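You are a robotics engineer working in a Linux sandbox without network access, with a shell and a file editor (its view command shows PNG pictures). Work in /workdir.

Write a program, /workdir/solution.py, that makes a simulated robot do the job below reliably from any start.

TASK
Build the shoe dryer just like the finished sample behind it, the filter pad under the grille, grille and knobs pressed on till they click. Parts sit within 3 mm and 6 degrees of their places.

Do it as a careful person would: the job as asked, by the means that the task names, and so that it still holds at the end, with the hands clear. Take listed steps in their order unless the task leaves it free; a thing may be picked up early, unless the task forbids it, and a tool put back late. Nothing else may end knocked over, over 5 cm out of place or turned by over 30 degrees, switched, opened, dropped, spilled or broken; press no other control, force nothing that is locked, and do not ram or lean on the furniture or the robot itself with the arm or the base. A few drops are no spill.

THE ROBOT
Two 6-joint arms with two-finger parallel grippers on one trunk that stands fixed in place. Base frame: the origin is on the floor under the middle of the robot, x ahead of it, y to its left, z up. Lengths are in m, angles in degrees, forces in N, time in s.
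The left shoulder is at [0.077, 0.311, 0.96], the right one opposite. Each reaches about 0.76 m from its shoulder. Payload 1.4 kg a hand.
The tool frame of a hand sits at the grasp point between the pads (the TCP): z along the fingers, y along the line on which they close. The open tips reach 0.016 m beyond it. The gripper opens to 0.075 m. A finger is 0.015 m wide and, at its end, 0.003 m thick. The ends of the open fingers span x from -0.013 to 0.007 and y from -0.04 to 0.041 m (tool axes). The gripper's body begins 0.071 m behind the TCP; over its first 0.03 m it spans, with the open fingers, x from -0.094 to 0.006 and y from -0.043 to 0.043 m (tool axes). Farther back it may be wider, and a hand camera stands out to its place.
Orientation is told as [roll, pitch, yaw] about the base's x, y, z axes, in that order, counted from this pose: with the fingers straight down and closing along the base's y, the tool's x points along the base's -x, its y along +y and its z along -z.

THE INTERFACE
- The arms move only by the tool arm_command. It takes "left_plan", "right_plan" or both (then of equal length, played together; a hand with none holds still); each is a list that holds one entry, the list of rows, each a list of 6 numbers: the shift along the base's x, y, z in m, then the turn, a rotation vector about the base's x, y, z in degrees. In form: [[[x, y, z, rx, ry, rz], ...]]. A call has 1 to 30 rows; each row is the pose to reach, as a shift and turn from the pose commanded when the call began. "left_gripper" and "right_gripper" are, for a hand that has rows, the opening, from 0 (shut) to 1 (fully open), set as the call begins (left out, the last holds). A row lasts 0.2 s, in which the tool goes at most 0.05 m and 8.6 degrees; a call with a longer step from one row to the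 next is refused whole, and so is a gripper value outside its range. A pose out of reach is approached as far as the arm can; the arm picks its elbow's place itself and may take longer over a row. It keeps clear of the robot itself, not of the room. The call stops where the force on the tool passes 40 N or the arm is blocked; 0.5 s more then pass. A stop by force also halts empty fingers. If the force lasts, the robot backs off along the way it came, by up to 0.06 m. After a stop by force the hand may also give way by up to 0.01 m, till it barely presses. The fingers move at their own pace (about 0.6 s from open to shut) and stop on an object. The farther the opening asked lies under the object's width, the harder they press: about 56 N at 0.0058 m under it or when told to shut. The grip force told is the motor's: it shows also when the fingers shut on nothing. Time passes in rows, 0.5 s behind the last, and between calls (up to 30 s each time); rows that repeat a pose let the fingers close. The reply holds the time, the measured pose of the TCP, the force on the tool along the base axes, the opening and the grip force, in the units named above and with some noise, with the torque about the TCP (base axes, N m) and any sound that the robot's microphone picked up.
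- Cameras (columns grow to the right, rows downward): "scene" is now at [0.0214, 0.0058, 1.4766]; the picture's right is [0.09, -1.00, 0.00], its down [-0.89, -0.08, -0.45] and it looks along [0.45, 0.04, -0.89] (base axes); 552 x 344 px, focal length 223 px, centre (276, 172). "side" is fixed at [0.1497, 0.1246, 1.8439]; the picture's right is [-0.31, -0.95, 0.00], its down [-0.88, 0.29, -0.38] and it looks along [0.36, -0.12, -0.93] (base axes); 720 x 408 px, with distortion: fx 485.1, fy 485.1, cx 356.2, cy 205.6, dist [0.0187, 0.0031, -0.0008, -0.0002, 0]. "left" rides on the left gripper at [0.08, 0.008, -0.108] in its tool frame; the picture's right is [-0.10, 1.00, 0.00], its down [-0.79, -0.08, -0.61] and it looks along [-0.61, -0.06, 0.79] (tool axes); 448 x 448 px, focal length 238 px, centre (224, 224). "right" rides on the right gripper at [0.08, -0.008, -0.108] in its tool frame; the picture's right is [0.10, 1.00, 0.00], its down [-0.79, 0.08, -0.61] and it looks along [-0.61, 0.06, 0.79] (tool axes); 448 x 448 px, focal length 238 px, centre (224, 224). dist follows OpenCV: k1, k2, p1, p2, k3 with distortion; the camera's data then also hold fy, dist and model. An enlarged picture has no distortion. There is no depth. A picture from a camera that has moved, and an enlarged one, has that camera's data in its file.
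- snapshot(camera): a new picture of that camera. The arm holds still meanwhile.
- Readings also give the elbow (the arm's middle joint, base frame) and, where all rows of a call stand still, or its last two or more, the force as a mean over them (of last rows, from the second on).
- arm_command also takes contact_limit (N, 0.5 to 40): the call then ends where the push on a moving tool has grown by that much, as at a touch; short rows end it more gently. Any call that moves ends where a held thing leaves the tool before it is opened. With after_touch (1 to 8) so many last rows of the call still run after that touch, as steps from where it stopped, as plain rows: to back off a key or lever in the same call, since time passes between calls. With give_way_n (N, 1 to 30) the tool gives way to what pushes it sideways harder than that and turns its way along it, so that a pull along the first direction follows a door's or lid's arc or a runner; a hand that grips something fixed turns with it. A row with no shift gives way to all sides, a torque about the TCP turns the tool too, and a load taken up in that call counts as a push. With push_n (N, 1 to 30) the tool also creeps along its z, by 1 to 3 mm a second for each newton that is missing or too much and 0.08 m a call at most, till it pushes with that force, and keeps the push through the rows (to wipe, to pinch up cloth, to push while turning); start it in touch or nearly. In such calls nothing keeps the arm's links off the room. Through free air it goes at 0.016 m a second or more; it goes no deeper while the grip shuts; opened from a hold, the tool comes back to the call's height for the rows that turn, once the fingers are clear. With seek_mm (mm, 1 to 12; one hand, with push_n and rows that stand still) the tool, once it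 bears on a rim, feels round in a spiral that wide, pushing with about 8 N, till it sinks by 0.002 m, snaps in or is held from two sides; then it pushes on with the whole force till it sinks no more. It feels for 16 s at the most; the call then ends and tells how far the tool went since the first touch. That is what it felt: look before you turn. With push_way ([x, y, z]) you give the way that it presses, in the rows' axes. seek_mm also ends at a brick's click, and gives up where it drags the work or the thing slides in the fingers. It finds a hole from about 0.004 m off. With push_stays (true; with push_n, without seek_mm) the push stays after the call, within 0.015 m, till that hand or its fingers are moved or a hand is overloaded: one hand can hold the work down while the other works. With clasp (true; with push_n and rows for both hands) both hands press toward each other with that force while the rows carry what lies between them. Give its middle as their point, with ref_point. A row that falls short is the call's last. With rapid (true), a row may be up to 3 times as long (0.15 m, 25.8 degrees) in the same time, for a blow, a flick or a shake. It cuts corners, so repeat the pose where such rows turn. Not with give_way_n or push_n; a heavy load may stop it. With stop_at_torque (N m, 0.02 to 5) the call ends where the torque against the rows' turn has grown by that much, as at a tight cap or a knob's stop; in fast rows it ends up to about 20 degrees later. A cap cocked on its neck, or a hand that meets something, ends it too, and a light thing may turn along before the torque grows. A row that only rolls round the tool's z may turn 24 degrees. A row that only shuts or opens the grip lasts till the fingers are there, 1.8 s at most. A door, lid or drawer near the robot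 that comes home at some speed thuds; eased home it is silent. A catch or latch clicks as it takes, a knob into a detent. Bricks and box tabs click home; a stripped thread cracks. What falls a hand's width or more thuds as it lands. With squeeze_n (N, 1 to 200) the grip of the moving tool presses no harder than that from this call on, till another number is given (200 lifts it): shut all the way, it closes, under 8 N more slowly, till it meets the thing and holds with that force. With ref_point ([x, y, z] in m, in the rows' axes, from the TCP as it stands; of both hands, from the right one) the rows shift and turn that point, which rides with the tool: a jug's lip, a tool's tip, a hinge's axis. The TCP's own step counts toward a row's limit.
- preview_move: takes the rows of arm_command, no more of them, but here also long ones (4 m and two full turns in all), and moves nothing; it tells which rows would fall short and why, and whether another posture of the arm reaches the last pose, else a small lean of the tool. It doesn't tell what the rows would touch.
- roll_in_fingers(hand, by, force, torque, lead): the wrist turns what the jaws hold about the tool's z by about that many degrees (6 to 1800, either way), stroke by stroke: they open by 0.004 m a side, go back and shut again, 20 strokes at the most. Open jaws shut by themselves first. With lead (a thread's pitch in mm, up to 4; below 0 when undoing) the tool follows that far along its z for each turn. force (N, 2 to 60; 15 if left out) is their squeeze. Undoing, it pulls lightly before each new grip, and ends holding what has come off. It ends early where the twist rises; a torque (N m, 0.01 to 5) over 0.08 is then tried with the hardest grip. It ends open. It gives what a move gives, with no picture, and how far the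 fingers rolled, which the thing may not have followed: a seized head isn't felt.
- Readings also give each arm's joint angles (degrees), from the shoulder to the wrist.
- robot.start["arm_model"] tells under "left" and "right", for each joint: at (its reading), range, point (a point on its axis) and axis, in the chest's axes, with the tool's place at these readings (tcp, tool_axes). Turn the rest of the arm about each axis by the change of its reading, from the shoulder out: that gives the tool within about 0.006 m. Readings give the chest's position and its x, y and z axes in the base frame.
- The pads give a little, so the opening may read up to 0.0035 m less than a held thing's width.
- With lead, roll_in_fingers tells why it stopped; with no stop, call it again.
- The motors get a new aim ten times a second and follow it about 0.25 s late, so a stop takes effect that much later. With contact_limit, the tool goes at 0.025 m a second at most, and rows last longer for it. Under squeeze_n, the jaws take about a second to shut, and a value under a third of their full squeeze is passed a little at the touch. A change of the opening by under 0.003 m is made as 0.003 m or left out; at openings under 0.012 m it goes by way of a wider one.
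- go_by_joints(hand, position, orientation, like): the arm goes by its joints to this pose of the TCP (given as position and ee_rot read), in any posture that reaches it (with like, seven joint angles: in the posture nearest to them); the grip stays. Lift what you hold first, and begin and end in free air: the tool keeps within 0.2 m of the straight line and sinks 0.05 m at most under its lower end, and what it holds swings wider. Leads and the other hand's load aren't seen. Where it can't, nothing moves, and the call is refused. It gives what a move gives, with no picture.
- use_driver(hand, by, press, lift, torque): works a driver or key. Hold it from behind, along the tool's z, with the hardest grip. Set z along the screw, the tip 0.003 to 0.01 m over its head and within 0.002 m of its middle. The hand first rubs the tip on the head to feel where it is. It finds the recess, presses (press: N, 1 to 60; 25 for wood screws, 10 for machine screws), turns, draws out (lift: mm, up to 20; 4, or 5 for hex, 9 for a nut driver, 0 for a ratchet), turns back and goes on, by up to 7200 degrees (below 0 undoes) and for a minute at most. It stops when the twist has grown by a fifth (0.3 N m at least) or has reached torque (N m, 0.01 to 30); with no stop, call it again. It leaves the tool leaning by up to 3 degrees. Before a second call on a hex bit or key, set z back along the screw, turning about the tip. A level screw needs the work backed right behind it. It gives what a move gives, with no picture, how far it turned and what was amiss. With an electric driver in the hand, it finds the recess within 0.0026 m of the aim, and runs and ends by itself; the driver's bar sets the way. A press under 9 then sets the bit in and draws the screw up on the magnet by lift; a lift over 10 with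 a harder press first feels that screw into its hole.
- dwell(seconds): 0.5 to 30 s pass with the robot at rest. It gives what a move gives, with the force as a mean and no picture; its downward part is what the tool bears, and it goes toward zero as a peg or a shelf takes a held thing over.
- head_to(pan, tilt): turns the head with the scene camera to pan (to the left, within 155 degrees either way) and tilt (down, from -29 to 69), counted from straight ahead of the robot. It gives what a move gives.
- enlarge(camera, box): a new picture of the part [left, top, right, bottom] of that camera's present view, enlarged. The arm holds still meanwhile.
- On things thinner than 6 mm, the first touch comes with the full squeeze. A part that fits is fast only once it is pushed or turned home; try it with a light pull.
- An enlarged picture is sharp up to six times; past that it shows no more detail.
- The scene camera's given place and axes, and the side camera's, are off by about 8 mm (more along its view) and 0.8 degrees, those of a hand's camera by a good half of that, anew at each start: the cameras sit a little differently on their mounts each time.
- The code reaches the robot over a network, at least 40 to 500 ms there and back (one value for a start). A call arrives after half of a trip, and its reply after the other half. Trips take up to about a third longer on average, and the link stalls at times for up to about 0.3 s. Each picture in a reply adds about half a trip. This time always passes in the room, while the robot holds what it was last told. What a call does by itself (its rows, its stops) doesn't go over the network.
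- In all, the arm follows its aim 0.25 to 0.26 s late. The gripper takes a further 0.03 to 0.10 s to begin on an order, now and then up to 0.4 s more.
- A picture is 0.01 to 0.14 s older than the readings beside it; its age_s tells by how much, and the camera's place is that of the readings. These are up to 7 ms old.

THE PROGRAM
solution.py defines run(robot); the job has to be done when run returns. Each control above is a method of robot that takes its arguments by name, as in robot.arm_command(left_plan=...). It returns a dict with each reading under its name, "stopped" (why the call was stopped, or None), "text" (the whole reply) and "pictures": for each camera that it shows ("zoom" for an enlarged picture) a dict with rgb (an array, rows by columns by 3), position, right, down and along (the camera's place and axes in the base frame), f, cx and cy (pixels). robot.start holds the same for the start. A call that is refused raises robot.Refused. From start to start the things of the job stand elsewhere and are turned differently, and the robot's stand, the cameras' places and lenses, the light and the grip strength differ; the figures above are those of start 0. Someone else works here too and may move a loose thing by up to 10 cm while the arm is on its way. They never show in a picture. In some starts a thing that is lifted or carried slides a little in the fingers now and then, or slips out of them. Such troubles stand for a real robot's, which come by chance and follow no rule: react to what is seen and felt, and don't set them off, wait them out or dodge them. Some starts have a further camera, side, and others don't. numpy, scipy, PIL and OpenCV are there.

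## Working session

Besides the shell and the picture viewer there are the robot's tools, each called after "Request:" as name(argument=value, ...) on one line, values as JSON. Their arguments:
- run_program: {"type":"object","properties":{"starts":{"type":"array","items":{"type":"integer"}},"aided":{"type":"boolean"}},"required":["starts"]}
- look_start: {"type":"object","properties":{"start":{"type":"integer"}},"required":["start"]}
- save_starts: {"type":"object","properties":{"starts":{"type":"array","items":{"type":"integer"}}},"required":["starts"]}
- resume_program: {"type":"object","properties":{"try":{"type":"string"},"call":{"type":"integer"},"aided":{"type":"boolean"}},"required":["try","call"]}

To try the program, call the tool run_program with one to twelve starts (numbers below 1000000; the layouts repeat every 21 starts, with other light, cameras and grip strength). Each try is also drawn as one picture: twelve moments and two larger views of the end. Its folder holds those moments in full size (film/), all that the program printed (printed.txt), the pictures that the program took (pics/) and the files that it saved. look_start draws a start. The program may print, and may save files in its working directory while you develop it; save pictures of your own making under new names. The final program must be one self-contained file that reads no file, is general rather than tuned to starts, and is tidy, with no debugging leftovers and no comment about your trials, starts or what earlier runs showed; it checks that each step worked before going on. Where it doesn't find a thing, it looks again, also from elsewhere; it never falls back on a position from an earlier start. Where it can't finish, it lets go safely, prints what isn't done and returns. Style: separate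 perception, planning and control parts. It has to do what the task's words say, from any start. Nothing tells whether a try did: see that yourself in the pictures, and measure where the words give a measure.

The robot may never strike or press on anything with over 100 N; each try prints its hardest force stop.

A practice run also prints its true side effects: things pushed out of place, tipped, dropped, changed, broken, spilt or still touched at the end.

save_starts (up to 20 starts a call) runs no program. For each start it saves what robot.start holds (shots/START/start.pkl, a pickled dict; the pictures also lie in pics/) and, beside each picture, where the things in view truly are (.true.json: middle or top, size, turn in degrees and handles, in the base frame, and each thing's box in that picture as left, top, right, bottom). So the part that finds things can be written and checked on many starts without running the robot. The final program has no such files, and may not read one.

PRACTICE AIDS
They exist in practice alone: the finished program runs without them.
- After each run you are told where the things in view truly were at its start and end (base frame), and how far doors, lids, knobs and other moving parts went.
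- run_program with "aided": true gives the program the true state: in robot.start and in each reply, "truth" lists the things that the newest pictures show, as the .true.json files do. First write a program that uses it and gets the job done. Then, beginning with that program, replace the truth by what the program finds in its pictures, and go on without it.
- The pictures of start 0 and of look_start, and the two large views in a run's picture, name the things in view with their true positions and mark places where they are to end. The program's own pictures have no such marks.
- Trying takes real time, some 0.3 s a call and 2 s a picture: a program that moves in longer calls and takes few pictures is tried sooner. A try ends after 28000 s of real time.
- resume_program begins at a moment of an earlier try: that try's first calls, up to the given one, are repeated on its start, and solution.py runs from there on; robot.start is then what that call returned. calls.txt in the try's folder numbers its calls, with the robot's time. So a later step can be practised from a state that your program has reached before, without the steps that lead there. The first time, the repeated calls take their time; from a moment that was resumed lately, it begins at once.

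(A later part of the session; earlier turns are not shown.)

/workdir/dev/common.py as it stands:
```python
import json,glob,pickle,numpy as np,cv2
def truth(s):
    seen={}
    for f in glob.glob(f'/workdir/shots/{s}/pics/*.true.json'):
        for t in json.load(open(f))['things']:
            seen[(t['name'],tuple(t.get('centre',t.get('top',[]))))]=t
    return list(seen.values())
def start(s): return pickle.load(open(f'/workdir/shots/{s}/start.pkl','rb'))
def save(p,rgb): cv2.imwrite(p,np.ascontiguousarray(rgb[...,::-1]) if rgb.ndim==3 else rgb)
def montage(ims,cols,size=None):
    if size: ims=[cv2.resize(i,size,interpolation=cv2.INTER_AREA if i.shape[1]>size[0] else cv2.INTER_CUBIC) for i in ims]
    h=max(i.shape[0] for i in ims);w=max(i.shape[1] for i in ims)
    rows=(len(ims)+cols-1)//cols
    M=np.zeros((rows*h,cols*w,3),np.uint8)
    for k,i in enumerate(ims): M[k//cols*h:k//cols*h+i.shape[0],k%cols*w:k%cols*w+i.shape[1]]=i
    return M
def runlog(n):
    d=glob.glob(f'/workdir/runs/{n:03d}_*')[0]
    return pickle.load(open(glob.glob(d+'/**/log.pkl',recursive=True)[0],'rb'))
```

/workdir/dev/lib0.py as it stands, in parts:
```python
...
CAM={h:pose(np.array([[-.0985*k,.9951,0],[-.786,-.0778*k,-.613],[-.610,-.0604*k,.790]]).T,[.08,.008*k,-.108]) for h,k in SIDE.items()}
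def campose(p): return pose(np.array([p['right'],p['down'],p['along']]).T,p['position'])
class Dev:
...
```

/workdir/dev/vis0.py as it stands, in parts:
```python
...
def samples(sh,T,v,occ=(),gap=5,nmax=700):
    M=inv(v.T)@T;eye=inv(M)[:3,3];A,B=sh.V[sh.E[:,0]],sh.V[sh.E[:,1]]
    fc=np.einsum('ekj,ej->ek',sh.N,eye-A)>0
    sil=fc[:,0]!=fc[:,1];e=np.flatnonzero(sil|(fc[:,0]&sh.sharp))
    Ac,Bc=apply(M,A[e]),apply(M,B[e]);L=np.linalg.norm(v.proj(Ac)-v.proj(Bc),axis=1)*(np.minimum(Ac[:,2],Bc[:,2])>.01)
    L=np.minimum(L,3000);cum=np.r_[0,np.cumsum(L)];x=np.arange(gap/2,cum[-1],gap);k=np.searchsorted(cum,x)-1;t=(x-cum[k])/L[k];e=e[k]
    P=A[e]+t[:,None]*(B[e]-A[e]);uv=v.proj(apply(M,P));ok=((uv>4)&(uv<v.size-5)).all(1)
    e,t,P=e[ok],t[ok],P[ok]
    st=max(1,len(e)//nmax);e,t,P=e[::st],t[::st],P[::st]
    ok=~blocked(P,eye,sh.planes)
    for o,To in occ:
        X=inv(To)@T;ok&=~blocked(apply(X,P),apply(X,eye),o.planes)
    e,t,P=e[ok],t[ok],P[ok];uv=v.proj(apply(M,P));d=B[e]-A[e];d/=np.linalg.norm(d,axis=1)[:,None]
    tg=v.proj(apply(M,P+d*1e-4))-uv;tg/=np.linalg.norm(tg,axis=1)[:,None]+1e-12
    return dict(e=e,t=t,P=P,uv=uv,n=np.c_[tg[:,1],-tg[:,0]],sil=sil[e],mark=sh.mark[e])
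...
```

```bash
mkdir -p /workdir/src; cd /workdir/src; cat > a_geometry.py <<'EOF'
"""Builds the shoe dryer like the finished sample that stands behind it.

The file has five parts: geometry, models, perception, planning and control.
Poses are 4x4 matrices and lengths are in metres, except for the shape tables, which are in millimetres.
"""
import itertools
from dataclasses import dataclass, field

import cv2
import numpy as np
from scipy.optimize import least_squares
from scipy.spatial import ConvexHull
from scipy.spatial.transform import Rotation

# ======================================================================================================
# Geometry
# ======================================================================================================

MM = 1e-3
DEG = np.pi / 180


def rot(axis, angle):
    """Pose that turns about axis 0, 1 or 2. An array of angles gives an array of poses."""
    angle = np.asarray(angle, float)
    out = np.zeros(angle.shape + (4, 4))
    i, j = (axis + 1) % 3, (axis + 2) % 3
    out[..., axis, axis] = out[..., 3, 3] = 1
    out[..., i, i] = out[..., j, j] = np.cos(angle)
    out[..., j, i] = np.sin(angle)
    out[..., i, j] = -out[..., j, i]
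    return out


def pose(turn=np.eye(3), place=(0, 0, 0)):
    out = np.eye(4)
    out[:3, :3], out[:3, 3] = turn, place
    return out


def shift(x=0.0, y=0.0, z=0.0):
    return pose(place=(x, y, z))


def inv(T):
    return np.linalg.inv(T)


def apply(T, points):
    """Points carried by a pose, or by each of an array of poses."""
    return points @ np.swapaxes(T[..., :3, :3], -1, -2) + T[..., None, :3, 3]


def twist(x):
    """Pose from a shift and a rotation vector."""
    return pose(Rotation.from_rotvec(x[3:]).as_matrix(), x[:3])


def untwist(T):
    return np.r_[T[:3, 3], Rotation.from_matrix(T[:3, :3]).as_rotvec()]


def difference(A, B):
    """Shift and rotation vector, along the outer frame's axes, that lead from pose A to pose B."""
    return np.r_[B[:3, 3] - A[:3, 3], Rotation.from_matrix(B[:3, :3] @ A[:3, :3].T).as_rotvec()]


def moved(T, step):
    """The inverse of difference: T shifted and turned about its own origin, along the outer frame's axes."""
    return pose(Rotation.from_rotvec(step[3:]).as_matrix() @ T[:3, :3], T[:3, 3] + step[:3])


def norm(v):
    return np.linalg.norm(v, axis=-1)


def unit(v):
    return v / (norm(v)[..., None] + 1e-12)


def spread(mm, degrees):
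    """Six standard deviations of a pose, from one or three values each for the shift and the turn."""
    return np.r_[np.broadcast_to(mm, 3) * MM, np.broadcast_to(degrees, 3) * DEG]


def rect(w, d, z, x=0.0, y=0.0):
    return np.array([[x + i * w / 2, y + j * d / 2, z] for i, j in ((-1, -1), (1, -1), (1, 1), (-1, 1))])


def cuboid(w, d, z0, z1, x=0.0, y=0.0):
    return np.vstack([rect(w, d, z0, x, y), rect(w, d, z1, x, y)])


def cylinder(r, z0, z1, x=0.0, y=0.0, sides=32):
    a = np.arange(sides) * 2 * np.pi / sides
    return np.vstack([np.c_[x + r * np.cos(a), y + r * np.sin(a), np.full(sides, z)] for z in (z0, z1)])


def prism(profile, width, axis):
    """A plane profile drawn out to both sides along axis 0 or 1."""
    return np.vstack([np.insert(np.array(profile, float), axis, side * width / 2, axis=1) for side in (-1, 1)])


def rounded(corners, radius):
    """Points whose hull is that of the corners, grown by the radius."""
    ball = [v for v in itertools.product((-1, -0.45, 0, 0.45, 1), repeat=3) if max(map(abs, v)) == 1]
    return (corners[:, None] + radius * unit(np.array(ball, float))).reshape(-1, 3)


EOF
cat > b_models.py <<'EOF'
# ======================================================================================================
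# Models: the parts, the dryer base and the robot
# ======================================================================================================


class Shape:
    """Convex solids and dark markings (given in mm), kept as the edges that a camera can see of them.

    Edges of `sharp` solids show as creases too, those of `smooth` ones only as outlines.
    `dark` holds (polygon, face normal) pairs.
    """

    def __init__(self, sharp=(), smooth=(), dark=()):
        ends, normals, creases = [], [], []
        self.solids, self.planes = [], []
        for points, has_creases in [(p, True) for p in sharp] + [(p, False) for p in smooth]:
            hull = ConvexHull(points * MM)
            faces = hull.equations
            self.solids.append(hull.points[hull.vertices])
            self.planes.append(faces[np.unique(faces.round(4), axis=0, return_index=True)[1]])
            for a, (corners, neighbours) in enumerate(zip(hull.simplices, hull.neighbors)):
                for k, b in enumerate(neighbours):
                    bend = faces[a, :3] @ faces[b, :3]
                    if b > a and bend < 0.99999:
                        ends.append(hull.points[np.delete(corners, k)])
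                        normals.append([faces[a, :3], faces[b, :3]])
                        creases.append(has_creases and bend < 0.8)
        solid_edges = len(ends)
        for polygon, normal in dark:
            if np.cross(polygon[1] - polygon[0], polygon[2] - polygon[1]) @ normal < 0:
                polygon = polygon[::-1]
            for a, b in zip(polygon, np.roll(polygon, -1, axis=0)):
                ends.append([a * MM, b * MM])
                normals.append([normal, normal])
                creases.append(True)
        self.ends, self.normals, self.crease = np.array(ends), np.array(normals, float), np.array(creases)
        self.marking = np.arange(len(ends)) >= solid_edges
        self.points = np.vstack(self.solids)
        self.low, self.high = self.points.min(0), self.points.max(0)
        self.middle = (self.low + self.high) / 2
        self.radius = norm(self.points - self.middle).max()


UP = (0, 0, 1)
SPIGOT = 14          # height of a duct's narrow top, which a nozzle's collar slips over
BASE_HEIGHT = 50
SOCKET_DEPTH = 22

# The base's frame lies in the middle of its top: x to the right and y to the back, seen from the front.
DUCT_SOCKETS = [(x, 30.25) for x in (-93, -31, 31, 93)]
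WELL, SLOT = (-70, -31.35), (0, -31.35)
PINS = [(48, -31.35), (98, -31.35)]
OPENINGS = [(38.4, 30.4, *p) for p in DUCT_SOCKETS] + [(67, 39, *WELL), (22.6, 34.7, *SLOT)]
BASE = Shape(sharp=[cuboid(249.6, 123.2, -BASE_HEIGHT, 0)],
             smooth=[cylinder(2.9, 0, 12, *p, sides=12) for p in PINS],
             dark=[(rect(w, d, 0.3, x, y), UP) for w, d, x, y in OPENINGS])


def duct_shape(height):
    body = np.vstack([rect(29.2, 21.2, 0), cuboid(32, 24, 2.8, height - SPIGOT)])
    return Shape(sharp=[body, cuboid(26, 18, height - SPIGOT, height)], dark=[(rect(23, 15, height), UP)])


def shoe_shape():
    profile = [(9.8, 17), (-9.7, 17), (-31, 31.5), (-31, 38.5), (-28, 42.7), (5.7, 42.7), (9.8, 37.7)]
    return Shape(sharp=[cuboid(34, 26, 0, 16)], smooth=[rounded(prism(profile, 28, 0), 3)],
                 dark=[(rect(20, 2.4, 46, 0, 6 * i - 23), UP) for i in range(5)])


def mitten_shape():
    half = [(14.4, 18.3), (17.9, 35.8), (15.1, 50.2), (9.6, 55)]
    head = rounded(prism(half + [(-x, z) for x, z in half], 15.8, 1), 3)
    vents = [(rect(2.4, 23.2, side * 11.2, 6 * i - 9, 37.5)[:, [0, 2, 1]], (0, side, 0))
             for side in (-1, 1) for i in range(4)]
    return Shape(sharp=[cuboid(34, 26, 0, 15.8)], smooth=[head], dark=vents)


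def block_shape(w, d, h, r):
    return Shape(smooth=[rounded(cuboid(w - 2 * r, d - 2 * r, r, h - r), r)])


EOF
cat > c_edges.py <<'EOF'
# ======================================================================================================
# Perception: fitting a shape's edges to a picture
# ======================================================================================================


def camera_pose(picture):
    return pose(np.array([picture["right"], picture["down"], picture["along"]]).T, picture["position"])


class View:
    """A picture, with the pose that its camera is believed to have had."""

    def __init__(self, picture, T=None):
        self.rgb = picture["rgb"]
        self.T = camera_pose(picture) if T is None else T
        self.f = picture["f"]
        self.centre = np.array([picture["cx"], picture["cy"]]) - 0.5
        self.size = np.array(self.rgb.shape[1::-1])
        self.image = cv2.GaussianBlur(self.rgb.astype(np.float32), (0, 0), 0.8)
        self.cache = {}

    def pixels(self, points, T=np.eye(4)):
        p = apply(inv(self.T) @ T, points)
        return p[..., :2] / np.maximum(p[..., 2:], 1e-3) * self.f + self.centre

    def rays(self, pixels):
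        flat = (np.asarray(pixels, float) - self.centre) / self.f
        return np.concatenate([flat, np.ones(flat.shape[:-1] + (1,))], -1) @ self.T[:3, :3].T

    def on_level(self, pixels, z):
        """Where the pixels' rays meet the level plane at height z."""
        rays = self.rays(pixels)
        return self.T[:3, 3] + rays * (z - self.T[2, 3]) / np.minimum(rays[..., 2:], -1e-3)

    def holds(self, pixels, border=4):
        return ((pixels > border) & (pixels < self.size - 1 - border)).all(-1)


def lookup(image, pixels):
    x, y = pixels[..., 0].astype(np.float32), pixels[..., 1].astype(np.float32)
    return cv2.remap(image, x, y, cv2.INTER_LINEAR, borderMode=cv2.BORDER_REPLICATE)


def hidden(points, eye, shape):
    """Which points a shape hides from the eye, all in the shape's frame."""
    way, length = unit(eye - points), norm(eye - points)
    out = np.zeros(len(points), bool)
    along = ((shape.middle - points) * way).sum(1, keepdims=True)
    near = np.flatnonzero(norm(points + along * way - shape.middle) < shape.radius)
    for planes in shape.planes if len(near) else ():
        height = points[near] @ planes[:, :3].T + planes[:, 3] + 5e-5
        slope = way[near] @ planes[:, :3].T
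        t = -height / np.where(abs(slope) < 1e-9, 1e-9, slope)
        enter, leave = np.where(slope <= -1e-9, t, -9).max(1), np.where(slope > -1e-9, t, 9).min(1)
        out[near] |= np.maximum(enter, 6e-4) < np.minimum(leave, length[near])
    return out


@dataclass
class EdgePoints:
    points: np.ndarray    # in the shape's frame
    pixels: np.ndarray
    normals: np.ndarray   # in the picture: into a marking, out of an outline
    outline: np.ndarray
    marking: np.ndarray


def edge_points(shape, T, view, others=(), gap=5, most=500):
    """Points along those edges of a shape that the view shows; `others` are (shape, pose) pairs in the way."""
    eye = (inv(T) @ view.T)[:3, 3]
    facing = np.einsum("ekj,ej->ek", shape.normals, eye - shape.ends[:, 0]) > 0
    outline = facing[:, 0] != facing[:, 1]
    edges = np.flatnonzero(outline | (facing[:, 0] & shape.crease))
    ahead = (apply(inv(view.T) @ T, shape.ends[edges])[..., 2] > 0.01).all(1)
    ends = view.pixels(shape.ends[edges], T)
    length = np.minimum(norm(ends[:, 1] - ends[:, 0]), 3000) * ahead
    total = np.r_[0, np.cumsum(length)]
    at = np.arange(gap / 2, total[-1], gap)
    k = np.searchsorted(total, at) - 1
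    edges, share = edges[k], ((at - total[k]) / length[k])[:, None]
    points = shape.ends[edges, 0] * (1 - share) + shape.ends[edges, 1] * share
    keep = np.flatnonzero(view.holds(view.pixels(points, T)))
    keep = keep[::1 + len(keep) // most]
    keep = keep[~hidden(points[keep], eye, shape)]
    for other, where in others:
        X = inv(where) @ T
        keep = keep[~hidden(apply(X, points[keep]), apply(X, eye[None])[0], other)]
    edges, points = edges[keep], points[keep]
    pixels = view.pixels(points, T)
    tangent = unit(view.pixels(points + 1e-4 * unit(shape.ends[edges, 1] - shape.ends[edges, 0]), T) - pixels)
    normals = np.c_[tangent[:, 1], -tangent[:, 0]]
    outward = view.pixels(points + 1e-4 * shape.normals[edges].sum(1), T) - pixels
    normals[outline[edges] & ((outward * normals).sum(1) < 0)] *= -1
    return EdgePoints(points, pixels, normals, outline[edges], shape.marking[edges])


def find_edges(view, seen, reach, colour=None):
    """For each edge point: how far along its normal the likeliest edge lies, and how clear it is (0 to 1)."""
    steps = np.arange(-np.ceil(2 * reach) - 3, np.ceil(2 * reach) + 4)
    line = seen.pixels[:, None] + steps[:, None] * seen.normals[:, None]
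    aside = 1.5 * seen.normals[:, None, ::-1] * [-1, 1]
    profile = sum(lookup(view.image, line + k * aside) for k in (-1, 0, 1)) / 3
    change = profile[:, 2:] - profile[:, :-2]
    slope = norm(change)
    slope[seen.marking[:, None] & (change.sum(2) > 0)] = 0
    peaks = np.zeros_like(slope)
    peaks[:, 1:-1] = slope[:, 1:-1] * ((slope[:, 1:-1] >= slope[:, 2:]) & (slope[:, 1:-1] > slope[:, :-2]))
    strength = np.maximum(peaks * 14 / np.sqrt(norm(profile[:, 1:-1]) + 60) - 5, 0)
    clear = np.minimum(strength / 25, 1)
    merit = np.sqrt(strength) * np.exp(-0.5 * (steps[1:-1] / reach) ** 2)
    if colour:
        inside = lookup(likeness(view, colour), line[:, 1:-1] - 2.5 * seen.normals[:, None])
        fitting = np.where(seen.marking[:, None], 1, 0.15 + 0.85 * inside)
        merit, clear = merit * fitting, clear * fitting
    i, k = np.arange(len(merit)), merit.argmax(1).clip(1, merit.shape[1] - 2)
    a, b, c = slope[i, k - 1], slope[i, k], slope[i, k + 1]
    return steps[k + 1] + np.clip(0.5 * (a - c) / np.minimum(a - 2 * b + c, -1e-6), -0.5, 0.5), clear[i, k]


def edge_jacobian(view, T, points, normals):
    """Pixels that each point moves along its normal for a twist of the shape in its own frame."""
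    M = inv(view.T) @ T
    p = apply(M, points)
    pull = np.c_[normals, -(normals * p[:, :2] / p[:, 2:]).sum(1)] * view.f / p[:, 2:] @ M[:3, :3]
    return np.c_[pull, np.cross(points, pull)]


@dataclass
class Fit:
    T: np.ndarray
    quality: float = 0.0   # share of the edge points that lie on an edge of the picture
    count: int = 0
    information: np.ndarray = field(default_factory=lambda: np.zeros((6, 6)))


def fit_shape(shape, guess, sigma, views, others=(), colour=None, start=None, reaches=(6, 4, 3, 2, 1.5)):
    """The pose near the guess (standard deviations sigma, in the shape's frame) that fits the views best."""
    T = guess if start is None else start
    prior = np.diag(1 / np.asarray(sigma) ** 2) if np.ndim(sigma) == 1 else inv(sigma)
    result = Fit(T)
    for reach in reaches:
        matches = []
        for view in views:
            seen = edge_points(shape, T, view, others)
            if len(seen.points) >= 5:
                offset, clear = find_edges(view, seen, reach, colour)
                matches.append((view, seen, seen.pixels + offset[:, None] * seen.normals, clear))
        if not matches:
            return Fit(T)
        for softness in (0.8, 0.6, 0.45):
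            information, pull, hits = np.zeros((6, 6)), -prior @ untwist(inv(guess) @ T), []
            for view, seen, targets, clear in matches:
                miss = ((targets - view.pixels(seen.points, T)) * seen.normals).sum(1)
                J = edge_jacobian(view, T, seen.points, seen.normals)
                weight = clear / (1 + (miss / (reach * softness)) ** 2) ** 2 / 4
                information += J.T @ (J * weight[:, None])
                pull += J.T @ (weight * miss)
                hits.append(np.minimum(3 * clear, 1) * (abs(miss) < 1.3))
            T = T @ twist(np.linalg.solve(prior + information, pull))
        hits = np.concatenate(hits)
        result = Fit(T, float(hits.mean()), len(hits), information)
    return result


EOF
cd ../dev; cat > dv.py <<'EOF'
import sys,glob,pickle,json
from common import *
def load(pattern='[a-z]_*.py',g=None):
    g=g if g is not None else {}
    for f in sorted(glob.glob('/workdir/src/'+pattern)): exec(compile(open(f).read(),f,'exec'),g)
    return g
load(g=globals())
np.set_printoptions(precision=2,suppress=True,linewidth=170)
def draw(v,items,k=1,col=(0,255,0),im=None):
    im=cv2.resize(v.rgb,None,fx=k,fy=k,interpolation=cv2.INTER_CUBIC) if im is None else im
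    for sh,T,*o in items:
        for p in edge_points(sh,T,v,o[0] if o else (),gap=3.5,most=4000).pixels: cv2.circle(im,tuple(((p+.5)*k*16-8).astype(int)),10,col,-1,cv2.LINE_AA,4)
    return im
EOF
cat > t1.py <<'EOF'
from dv import *
VV=pickle.load(open('views7.pkl','rb'))
S={'shoe':(shoe_shape(),shift(.549,-.191,.74)@rot(2,82*DEG)@shift(0,.0105,0)),'mitten':(mitten_shape(),shift(.472,-.196,.74)@rot(2,73*DEG)),'short':(duct_shape(94),shift(.558,-.366,.74)@rot(2,82*DEG)),'long':(duct_shape(134),shift(.343,-.328,.74)@rot(2,-67*DEG)),
'cedar':(block_shape(16,28,45,1.6),shift(.61,-.271,.74)@rot(2,17*DEG)),'pad':(block_shape(60,32,18,2.2),shift(.395,-.033,.74)@rot(2,-42*DEG)),'grille':(Shape([cuboid(72,44,0,12)],dark=[(rect(58,30,12),UP)]),shift(.384,.065,.74)@rot(2,-172*DEG)),'timer':(Shape([cylinder(13.8,0,18)]),shift(.339,-.163,.74))}
import time
for k,(sh,T) in S.items():
    t=time.time();print(k,len(sh.ends),[len(p) for p in sh.planes])
    for p,C in VV[k]:
        v=View(p,C);F=fit_shape(sh,T,spread(5,1),[v],reaches=(20,14,10,6,4,3,2,1.5));e=difference(T,F.T);r=unit(T[:3,3]-C[:3,3])
        print('   ',round(F.quality,2),e/spread(1,1),'along',round(e[:3]@r*1000,1))
    print(time.time()-t)
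EOF
python3 t1.py
```

```text
shoe 517 [6, 289]
    0.91 [ 2.04  0.73  0.28 -0.14 -0.77  0.53] along -0.5
    0.88 [ 0.57 -1.71 -2.62 -0.22  0.27  0.1 ] along 2.0
    0.9 [-0.05 -0.36 -4.86 -0.22  0.46  0.12] along 2.9
    0.98 [ 0.5  -0.75 -2.97 -0.02  0.34 -0.27] along 1.4
    0.88 [ 1.47 -0.54 -5.92 -0.34  0.55 -0.11] along 4.0
    0.37 [ 2.47 -0.34 -4.07  0.62  4.3  -0.56] along 4.3
    0.99 [ 1.39 -1.71 -1.75 -0.23  0.05 -0.2 ] along 2.7
    0.96 [ 1.56  0.18  0.32 -0.23 -0.07 -0.06] along 0.4
    0.91 [-1.42 -0.86 -4.04 -0.2   0.62  0.36] along 3.5
0.24374032020568848
mitten 540 [6, 298]
    0.75 [-3.09  2.24 -7.05  0.63  1.1   0.74] along 4.7
    0.98 [-0.56  0.88 -2.82 -0.72  0.75  0.52] along 2.6
    0.87 [-0.07 -0.71 -1.    0.08  0.34  0.53] along 0.7
    0.98 [ 0.21 -2.32 -2.29  0.17  0.02  0.01] along 0.9
    0.95 [ 0.46  0.52 -1.75  0.14  0.05  0.33] along 1.2
    0.96 [-1.21 -1.48 -3.26 -0.46  0.94  0.39] along 2.6
    0.98 [-0.62 -0.08 -3.02 -0.43  1.03  0.56] along 2.7
    0.96 [ 1.39  0.07  1.41 -0.25  0.46  0.23] along -0.4
    0.95 [-0.99  0.29 -2.3  -0.12  0.94  0.41] along 2.4
0.22125673294067383
short 36 [10, 6]
    0.95 [ 0.8  -0.37 -4.53 -0.85  1.09 -0.39] along 3.3
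    0.83 [ 2.35 -0.6  -6.24 -0.37  0.63 -0.22] along 5.3
    0.98 [ 2.58  0.81 -0.63  0.3   0.78  0.07] along 0.6
    0.99 [ 0.23  0.6  -3.27 -0.51  1.19  0.02] along 3.0
0.07199645042419434
long 36 [10, 6]
    0.95 [-0.35 -0.99 -0.53 -0.55  0.7   0.32] along 0.2
    0.95 [-2.46 -1.63 -3.8  -0.67  1.52 -0.42] along 0.4
    0.92 [-3.3  -1.2  -2.61 -0.58  1.52  0.12] along 2.8
    0.95 [ 2.25 -0.86 -0.12  0.47  0.82  0.08] along 1.7
0.06982970237731934
cedar 396 [246]
    0.95 [ 1.02  1.98 -3.86  0.37  0.08  0.48] along 4.0
    0.22 [-1.53 -1.22 -4.04  0.09  0.16  0.03] along 0.6
    0.96 [ 1.26  0.74 -5.89 -0.25  0.56  0.18] along 4.3
    0.99 [ 0.09  0.51 -2.1  -0.48  0.91  0.59] along 1.0
0.053348541259765625
pad 396 [246]
    1.0 [-4.66 -0.64 -3.27 -0.25  1.41  0.56] along 1.5
    0.99 [-0.81  0.2   1.38  0.1   0.21  0.8 ] along -0.9
    0.98 [ 0.57 -0.36 -1.04 -0.61  0.78  0.08] along 1.0
    0.97 [ 0.15 -1.61  1.46  0.09  0.13  0.59] along -0.8
0.05774545669555664
grille 16 [6]
    0.91 [-0.44  1.91  2.89  1.41  0.5   0.28] along -2.2
    0.87 [ 0.38  0.65 -1.36  0.27  0.75 -0.23] along 1.2
    0.99 [ 1.18  1.99 -2.94  0.57  0.73 -0.35] along 3.5
    0.57 [ 1.5   0.13 -1.5  -1.7   4.11 -1.15] along 2.0
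0.08089280128479004
timer 96 [34]
    0.93 [-3.1  -1.   -1.76 -0.19  0.39 -0.01] along 2.9
    0.98 [-2.42  1.57 -3.53 -0.37  0.46 -0.02] along 3.5
    0.91 [ 1.77  0.45 -3.36 -0.38  0.78  0.  ] along 3.7
    0.92 [-0.53 -5.3  -3.72 -0.06  0.75  0.02] along 5.7
0.05545520782470703
```

```bash
cd /workdir; ls; ls dev src runs; cat src/a_geometry.py src/b_models.py src/c_edges.py
```

```text
dev
pics
runs
shots
solution.py
src
start0
v
dev:
cams6.pkl
cams6b.pkl
common.py
dv.py
e1.py
e2.py
e3.py
e4.py
e5.py
k0.py
layouts.py
lib0.py
m0.py
m1.py
m10.py
m2.py
m3.py
m4.py
m5.py
m6.py
m7.py
m8.py
m9.py
t1.py
views7.pkl
vis0.py

runs:
002_start1
003_start0
004_start0
005_start0
006_start0
007_start0
008_start0
009_start0

src:
a_geometry.py
b_models.py
c_edges.py
"""Builds the shoe dryer like the finished sample that stands behind it.

The file has five parts: geometry, models, perception, planning and control.
Poses are 4x4 matrices and lengths are in metres, except for the shape tables, which are in millimetres.
"""
import itertools
from dataclasses import dataclass, field

import cv2
import numpy as np
from scipy.optimize import least_squares
from scipy.spatial import ConvexHull
from scipy.spatial.transform import Rotation

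# ======================================================================================================
# Geometry
# ======================================================================================================

MM = 1e-3
DEG = np.pi / 180


def rot(axis, angle):
    """Pose that turns about axis 0, 1 or 2. An array of angles gives an array of poses."""
    angle = np.asarray(angle, float)
    out = np.zeros(angle.shape + (4, 4))
    i, j = (axis + 1) % 3, (axis + 2) % 3
    out[..., axis, axis] = out[..., 3, 3] = 1
    out[..., i, i] = out[..., j, j] = np.cos(angle)
    out[..., j, i] = np.sin(angle)
    out[..., i, j] = -out[..., j, i]
    return out


def pose(turn=np.eye(3), place=(0, 0, 0)):
    out = np.eye(4)
    out[:3, :3], out[:3, 3] = turn, place
    return out


def shift(x=0.0, y=0.0, z=0.0):
    return pose(place=(x, y, z))


def inv(T):
    return np.linalg.inv(T)


def apply(T, points):
    """Points carried by a pose, or by each of an array of poses."""
    return points @ np.swapaxes(T[..., :3, :3], -1, -2) + T[..., None, :3, 3]


def twist(x):
    """Pose from a shift and a rotation vector."""
    return pose(Rotation.from_rotvec(x[3:]).as_matrix(), x[:3])


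def untwist(T):
    return np.r_[T[:3, 3], Rotation.from_matrix(T[:3, :3]).as_rotvec()]


def difference(A, B):
    """Shift and rotation vector, along the outer frame's axes, that lead from pose A to pose B."""
    return np.r_[B[:3, 3] - A[:3, 3], Rotation.from_matrix(B[:3, :3] @ A[:3, :3].T).as_rotvec()]


def moved(T, step):
    """The inverse of difference: T shifted and turned about its own origin, along the outer frame's axes."""
    return pose(Rotation.from_rotvec(step[3:]).as_matrix() @ T[:3, :3], T[:3, 3] + step[:3])


def norm(v):
    return np.linalg.norm(v, axis=-1)


def unit(v):
    return v / (norm(v)[..., None] + 1e-12)


def spread(mm, degrees):
    """Six standard deviations of a pose, from one or three values each for the shift and the turn."""
    return np.r_[np.broadcast_to(mm, 3) * MM, np.broadcast_to(degrees, 3) * DEG]


def rect(w, d, z, x=0.0, y=0.0):
    return np.array([[x + i * w / 2, y + j * d / 2, z] for i, j in ((-1, -1), (1, -1), (1, 1), (-1, 1))])


def cuboid(w, d, z0, z1, x=0.0, y=0.0):
    return np.vstack([rect(w, d, z0, x, y), rect(w, d, z1, x, y)])


def cylinder(r, z0, z1, x=0.0, y=0.0, sides=32):
    a = np.arange(sides) * 2 * np.pi / sides
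    return np.vstack([np.c_[x + r * np.cos(a), y + r * np.sin(a), np.full(sides, z)] for z in (z0, z1)])


def prism(profile, width, axis):
    """A plane profile drawn out to both sides along axis 0 or 1."""
    return np.vstack([np.insert(np.array(profile, float), axis, side * width / 2, axis=1) for side in (-1, 1)])


def rounded(corners, radius):
    """Points whose hull is that of the corners, grown by the radius."""
    ball = [v for v in itertools.product((-1, -0.45, 0, 0.45, 1), repeat=3) if max(map(abs, v)) == 1]
    return (corners[:, None] + radius * unit(np.array(ball, float))).reshape(-1, 3)


# ======================================================================================================
# Models: the parts, the dryer base and the robot
# ======================================================================================================


class Shape:
    """Convex solids and dark markings (given in mm), kept as the edges that a camera can see of them.

    Edges of `sharp` solids show as creases too, those of `smooth` ones only as outlines.
    `dark` holds (polygon, face normal) pairs.
    """

    def __init__(self, sharp=(), smooth=(), dark=()):
        ends, normals, creases = [], [], []
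        self.solids, self.planes = [], []
        for points, has_creases in [(p, True) for p in sharp] + [(p, False) for p in smooth]:
            hull = ConvexHull(points * MM)
            faces = hull.equations
            self.solids.append(hull.points[hull.vertices])
            self.planes.append(faces[np.unique(faces.round(4), axis=0, return_index=True)[1]])
            for a, (corners, neighbours) in enumerate(zip(hull.simplices, hull.neighbors)):
                for k, b in enumerate(neighbours):
                    bend = faces[a, :3] @ faces[b, :3]
                    if b > a and bend < 0.99999:
                        ends.append(hull.points[np.delete(corners, k)])
                        normals.append([faces[a, :3], faces[b, :3]])
                        creases.append(has_creases and bend < 0.8)
        solid_edges = len(ends)
        for polygon, normal in dark:
            if np.cross(polygon[1] - polygon[0], polygon[2] - polygon[1]) @ normal < 0:
                polygon = polygon[::-1]
            for a, b in zip(polygon, np.roll(polygon, -1, axis=0)):
                ends.append([a * MM, b * MM])
                normals.append([normal, normal])
                creases.append(True)
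        self.ends, self.normals, self.crease = np.array(ends), np.array(normals, float), np.array(creases)
        self.marking = np.arange(len(ends)) >= solid_edges
        self.points = np.vstack(self.solids)
        self.low, self.high = self.points.min(0), self.points.max(0)
        self.middle = (self.low + self.high) / 2
        self.radius = norm(self.points - self.middle).max()


UP = (0, 0, 1)
SPIGOT = 14          # height of a duct's narrow top, which a nozzle's collar slips over
BASE_HEIGHT = 50
SOCKET_DEPTH = 22

# The base's frame lies in the middle of its top: x to the right and y to the back, seen from the front.
DUCT_SOCKETS = [(x, 30.25) for x in (-93, -31, 31, 93)]
WELL, SLOT = (-70, -31.35), (0, -31.35)
PINS = [(48, -31.35), (98, -31.35)]
OPENINGS = [(38.4, 30.4, *p) for p in DUCT_SOCKETS] + [(67, 39, *WELL), (22.6, 34.7, *SLOT)]
BASE = Shape(sharp=[cuboid(249.6, 123.2, -BASE_HEIGHT, 0)],
             smooth=[cylinder(2.9, 0, 12, *p, sides=12) for p in PINS],
             dark=[(rect(w, d, 0.3, x, y), UP) for w, d, x, y in OPENINGS])


def duct_shape(height):
    body = np.vstack([rect(29.2, 21.2, 0), cuboid(32, 24, 2.8, height - SPIGOT)])
    return Shape(sharp=[body, cuboid(26, 18, height - SPIGOT, height)], dark=[(rect(23, 15, height), UP)])


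def shoe_shape():
    profile = [(9.8, 17), (-9.7, 17), (-31, 31.5), (-31, 38.5), (-28, 42.7), (5.7, 42.7), (9.8, 37.7)]
    return Shape(sharp=[cuboid(34, 26, 0, 16)], smooth=[rounded(prism(profile, 28, 0), 3)],
                 dark=[(rect(20, 2.4, 46, 0, 6 * i - 23), UP) for i in range(5)])


def mitten_shape():
    half = [(14.4, 18.3), (17.9, 35.8), (15.1, 50.2), (9.6, 55)]
    head = rounded(prism(half + [(-x, z) for x, z in half], 15.8, 1), 3)
    vents = [(rect(2.4, 23.2, side * 11.2, 6 * i - 9, 37.5)[:, [0, 2, 1]], (0, side, 0))
             for side in (-1, 1) for i in range(4)]
    return Shape(sharp=[cuboid(34, 26, 0, 15.8)], smooth=[head], dark=vents)


def block_shape(w, d, h, r):
    return Shape(smooth=[rounded(cuboid(w - 2 * r, d - 2 * r, r, h - r), r)])


# ======================================================================================================
# Perception: fitting a shape's edges to a picture
# ======================================================================================================


def camera_pose(picture):
    return pose(np.array([picture["right"], picture["down"], picture["along"]]).T, picture["position"])


class View:
    """A picture, with the pose that its camera is believed to have had."""

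    def __init__(self, picture, T=None):
        self.rgb = picture["rgb"]
        self.T = camera_pose(picture) if T is None else T
        self.f = picture["f"]
        self.centre = np.array([picture["cx"], picture["cy"]]) - 0.5
        self.size = np.array(self.rgb.shape[1::-1])
        self.image = cv2.GaussianBlur(self.rgb.astype(np.float32), (0, 0), 0.8)
        self.cache = {}

    def pixels(self, points, T=np.eye(4)):
        p = apply(inv(self.T) @ T, points)
        return p[..., :2] / np.maximum(p[..., 2:], 1e-3) * self.f + self.centre

    def rays(self, pixels):
        flat = (np.asarray(pixels, float) - self.centre) / self.f
        return np.concatenate([flat, np.ones(flat.shape[:-1] + (1,))], -1) @ self.T[:3, :3].T

    def on_level(self, pixels, z):
        """Where the pixels' rays meet the level plane at height z."""
        rays = self.rays(pixels)
        return self.T[:3, 3] + rays * (z - self.T[2, 3]) / np.minimum(rays[..., 2:], -1e-3)

    def holds(self, pixels, border=4):
        return ((pixels > border) & (pixels < self.size - 1 - border)).all(-1)


def lookup(image, pixels):
    x, y = pixels[..., 0].astype(np.float32), pixels[..., 1].astype(np.float32)
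    return cv2.remap(image, x, y, cv2.INTER_LINEAR, borderMode=cv2.BORDER_REPLICATE)


def hidden(points, eye, shape):
    """Which points a shape hides from the eye, all in the shape's frame."""
    way, length = unit(eye - points), norm(eye - points)
    out = np.zeros(len(points), bool)
    along = ((shape.middle - points) * way).sum(1, keepdims=True)
    near = np.flatnonzero(norm(points + along * way - shape.middle) < shape.radius)
    for planes in shape.planes if len(near) else ():
        height = points[near] @ planes[:, :3].T + planes[:, 3] + 5e-5
        slope = way[near] @ planes[:, :3].T
        t = -height / np.where(abs(slope) < 1e-9, 1e-9, slope)
        enter, leave = np.where(slope <= -1e-9, t, -9).max(1), np.where(slope > -1e-9, t, 9).min(1)
        out[near] |= np.maximum(enter, 6e-4) < np.minimum(leave, length[near])
    return out


@dataclass
class EdgePoints:
    points: np.ndarray    # in the shape's frame
    pixels: np.ndarray
    normals: np.ndarray   # in the picture: into a marking, out of an outline
    outline: np.ndarray
    marking: np.ndarray


def edge_points(shape, T, view, others=(), gap=5, most=500):
    """Points along those edges of a shape that the view shows; `others` are (shape, pose) pairs in the way."""
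    eye = (inv(T) @ view.T)[:3, 3]
    facing = np.einsum("ekj,ej->ek", shape.normals, eye - shape.ends[:, 0]) > 0
    outline = facing[:, 0] != facing[:, 1]
    edges = np.flatnonzero(outline | (facing[:, 0] & shape.crease))
    ahead = (apply(inv(view.T) @ T, shape.ends[edges])[..., 2] > 0.01).all(1)
    ends = view.pixels(shape.ends[edges], T)
    length = np.minimum(norm(ends[:, 1] - ends[:, 0]), 3000) * ahead
    total = np.r_[0, np.cumsum(length)]
    at = np.arange(gap / 2, total[-1], gap)
    k = np.searchsorted(total, at) - 1
    edges, share = edges[k], ((at - total[k]) / length[k])[:, None]
    points = shape.ends[edges, 0] * (1 - share) + shape.ends[edges, 1] * share
    keep = np.flatnonzero(view.holds(view.pixels(points, T)))
    keep = keep[::1 + len(keep) // most]
    keep = keep[~hidden(points[keep], eye, shape)]
    for other, where in others:
        X = inv(where) @ T
        keep = keep[~hidden(apply(X, points[keep]), apply(X, eye[None])[0], other)]
    edges, points = edges[keep], points[keep]
    pixels = view.pixels(points, T)
    tangent = unit(view.pixels(points + 1e-4 * unit(shape.ends[edges, 1] - shape.ends[edges, 0]), T) - pixels)
    normals = np.c_[tangent[:, 1], -tangent[:, 0]]
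    outward = view.pixels(points + 1e-4 * shape.normals[edges].sum(1), T) - pixels
    normals[outline[edges] & ((outward * normals).sum(1) < 0)] *= -1
    return EdgePoints(points, pixels, normals, outline[edges], shape.marking[edges])


def find_edges(view, seen, reach, colour=None):
    """For each edge point: how far along its normal the likeliest edge lies, and how clear it is (0 to 1)."""
    steps = np.arange(-np.ceil(2 * reach) - 3, np.ceil(2 * reach) + 4)
    line = seen.pixels[:, None] + steps[:, None] * seen.normals[:, None]
    aside = 1.5 * seen.normals[:, None, ::-1] * [-1, 1]
    profile = sum(lookup(view.image, line + k * aside) for k in (-1, 0, 1)) / 3
    change = profile[:, 2:] - profile[:, :-2]
    slope = norm(change)
    slope[seen.marking[:, None] & (change.sum(2) > 0)] = 0
    peaks = np.zeros_like(slope)
    peaks[:, 1:-1] = slope[:, 1:-1] * ((slope[:, 1:-1] >= slope[:, 2:]) & (slope[:, 1:-1] > slope[:, :-2]))
    strength = np.maximum(peaks * 14 / np.sqrt(norm(profile[:, 1:-1]) + 60) - 5, 0)
    clear = np.minimum(strength / 25, 1)
    merit = np.sqrt(strength) * np.exp(-0.5 * (steps[1:-1] / reach) ** 2)
    if colour:
        inside = lookup(likeness(view, colour), line[:, 1:-1] - 2.5 * seen.normals[:, None])
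        fitting = np.where(seen.marking[:, None], 1, 0.15 + 0.85 * inside)
        merit, clear = merit * fitting, clear * fitting
    i, k = np.arange(len(merit)), merit.argmax(1).clip(1, merit.shape[1] - 2)
    a, b, c = slope[i, k - 1], slope[i, k], slope[i, k + 1]
    return steps[k + 1] + np.clip(0.5 * (a - c) / np.minimum(a - 2 * b + c, -1e-6), -0.5, 0.5), clear[i, k]


def edge_jacobian(view, T, points, normals):
    """Pixels that each point moves along its normal for a twist of the shape in its own frame."""
    M = inv(view.T) @ T
    p = apply(M, points)
    pull = np.c_[normals, -(normals * p[:, :2] / p[:, 2:]).sum(1)] * view.f / p[:, 2:] @ M[:3, :3]
    return np.c_[pull, np.cross(points, pull)]


@dataclass
class Fit:
    T: np.ndarray
    quality: float = 0.0   # share of the edge points that lie on an edge of the picture
    count: int = 0
    information: np.ndarray = field(default_factory=lambda: np.zeros((6, 6)))


def fit_shape(shape, guess, sigma, views, others=(), colour=None, start=None, reaches=(6, 4, 3, 2, 1.5)):
    """The pose near the guess (standard deviations sigma, in the shape's frame) that fits the views best."""
    T = guess if start is None else start
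    prior = np.diag(1 / np.asarray(sigma) ** 2) if np.ndim(sigma) == 1 else inv(sigma)
    result = Fit(T)
    for reach in reaches:
        matches = []
        for view in views:
            seen = edge_points(shape, T, view, others)
            if len(seen.points) >= 5:
                offset, clear = find_edges(view, seen, reach, colour)
                matches.append((view, seen, seen.pixels + offset[:, None] * seen.normals, clear))
        if not matches:
            return Fit(T)
        for softness in (0.8, 0.6, 0.45):
            information, pull, hits = np.zeros((6, 6)), -prior @ untwist(inv(guess) @ T), []
            for view, seen, targets, clear in matches:
                miss = ((targets - view.pixels(seen.points, T)) * seen.normals).sum(1)
                J = edge_jacobian(view, T, seen.points, seen.normals)
                weight = clear / (1 + (miss / (reach * softness)) ** 2) ** 2 / 4
                information += J.T @ (J * weight[:, None])
                pull += J.T @ (weight * miss)
                hits.append(np.minimum(3 * clear, 1) * (abs(miss) < 1.3))
            T = T @ twist(np.linalg.solve(prior + information, pull))
        hits = np.concatenate(hits)
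        result = Fit(T, float(hits.mean()), len(hits), information)
    return result
```

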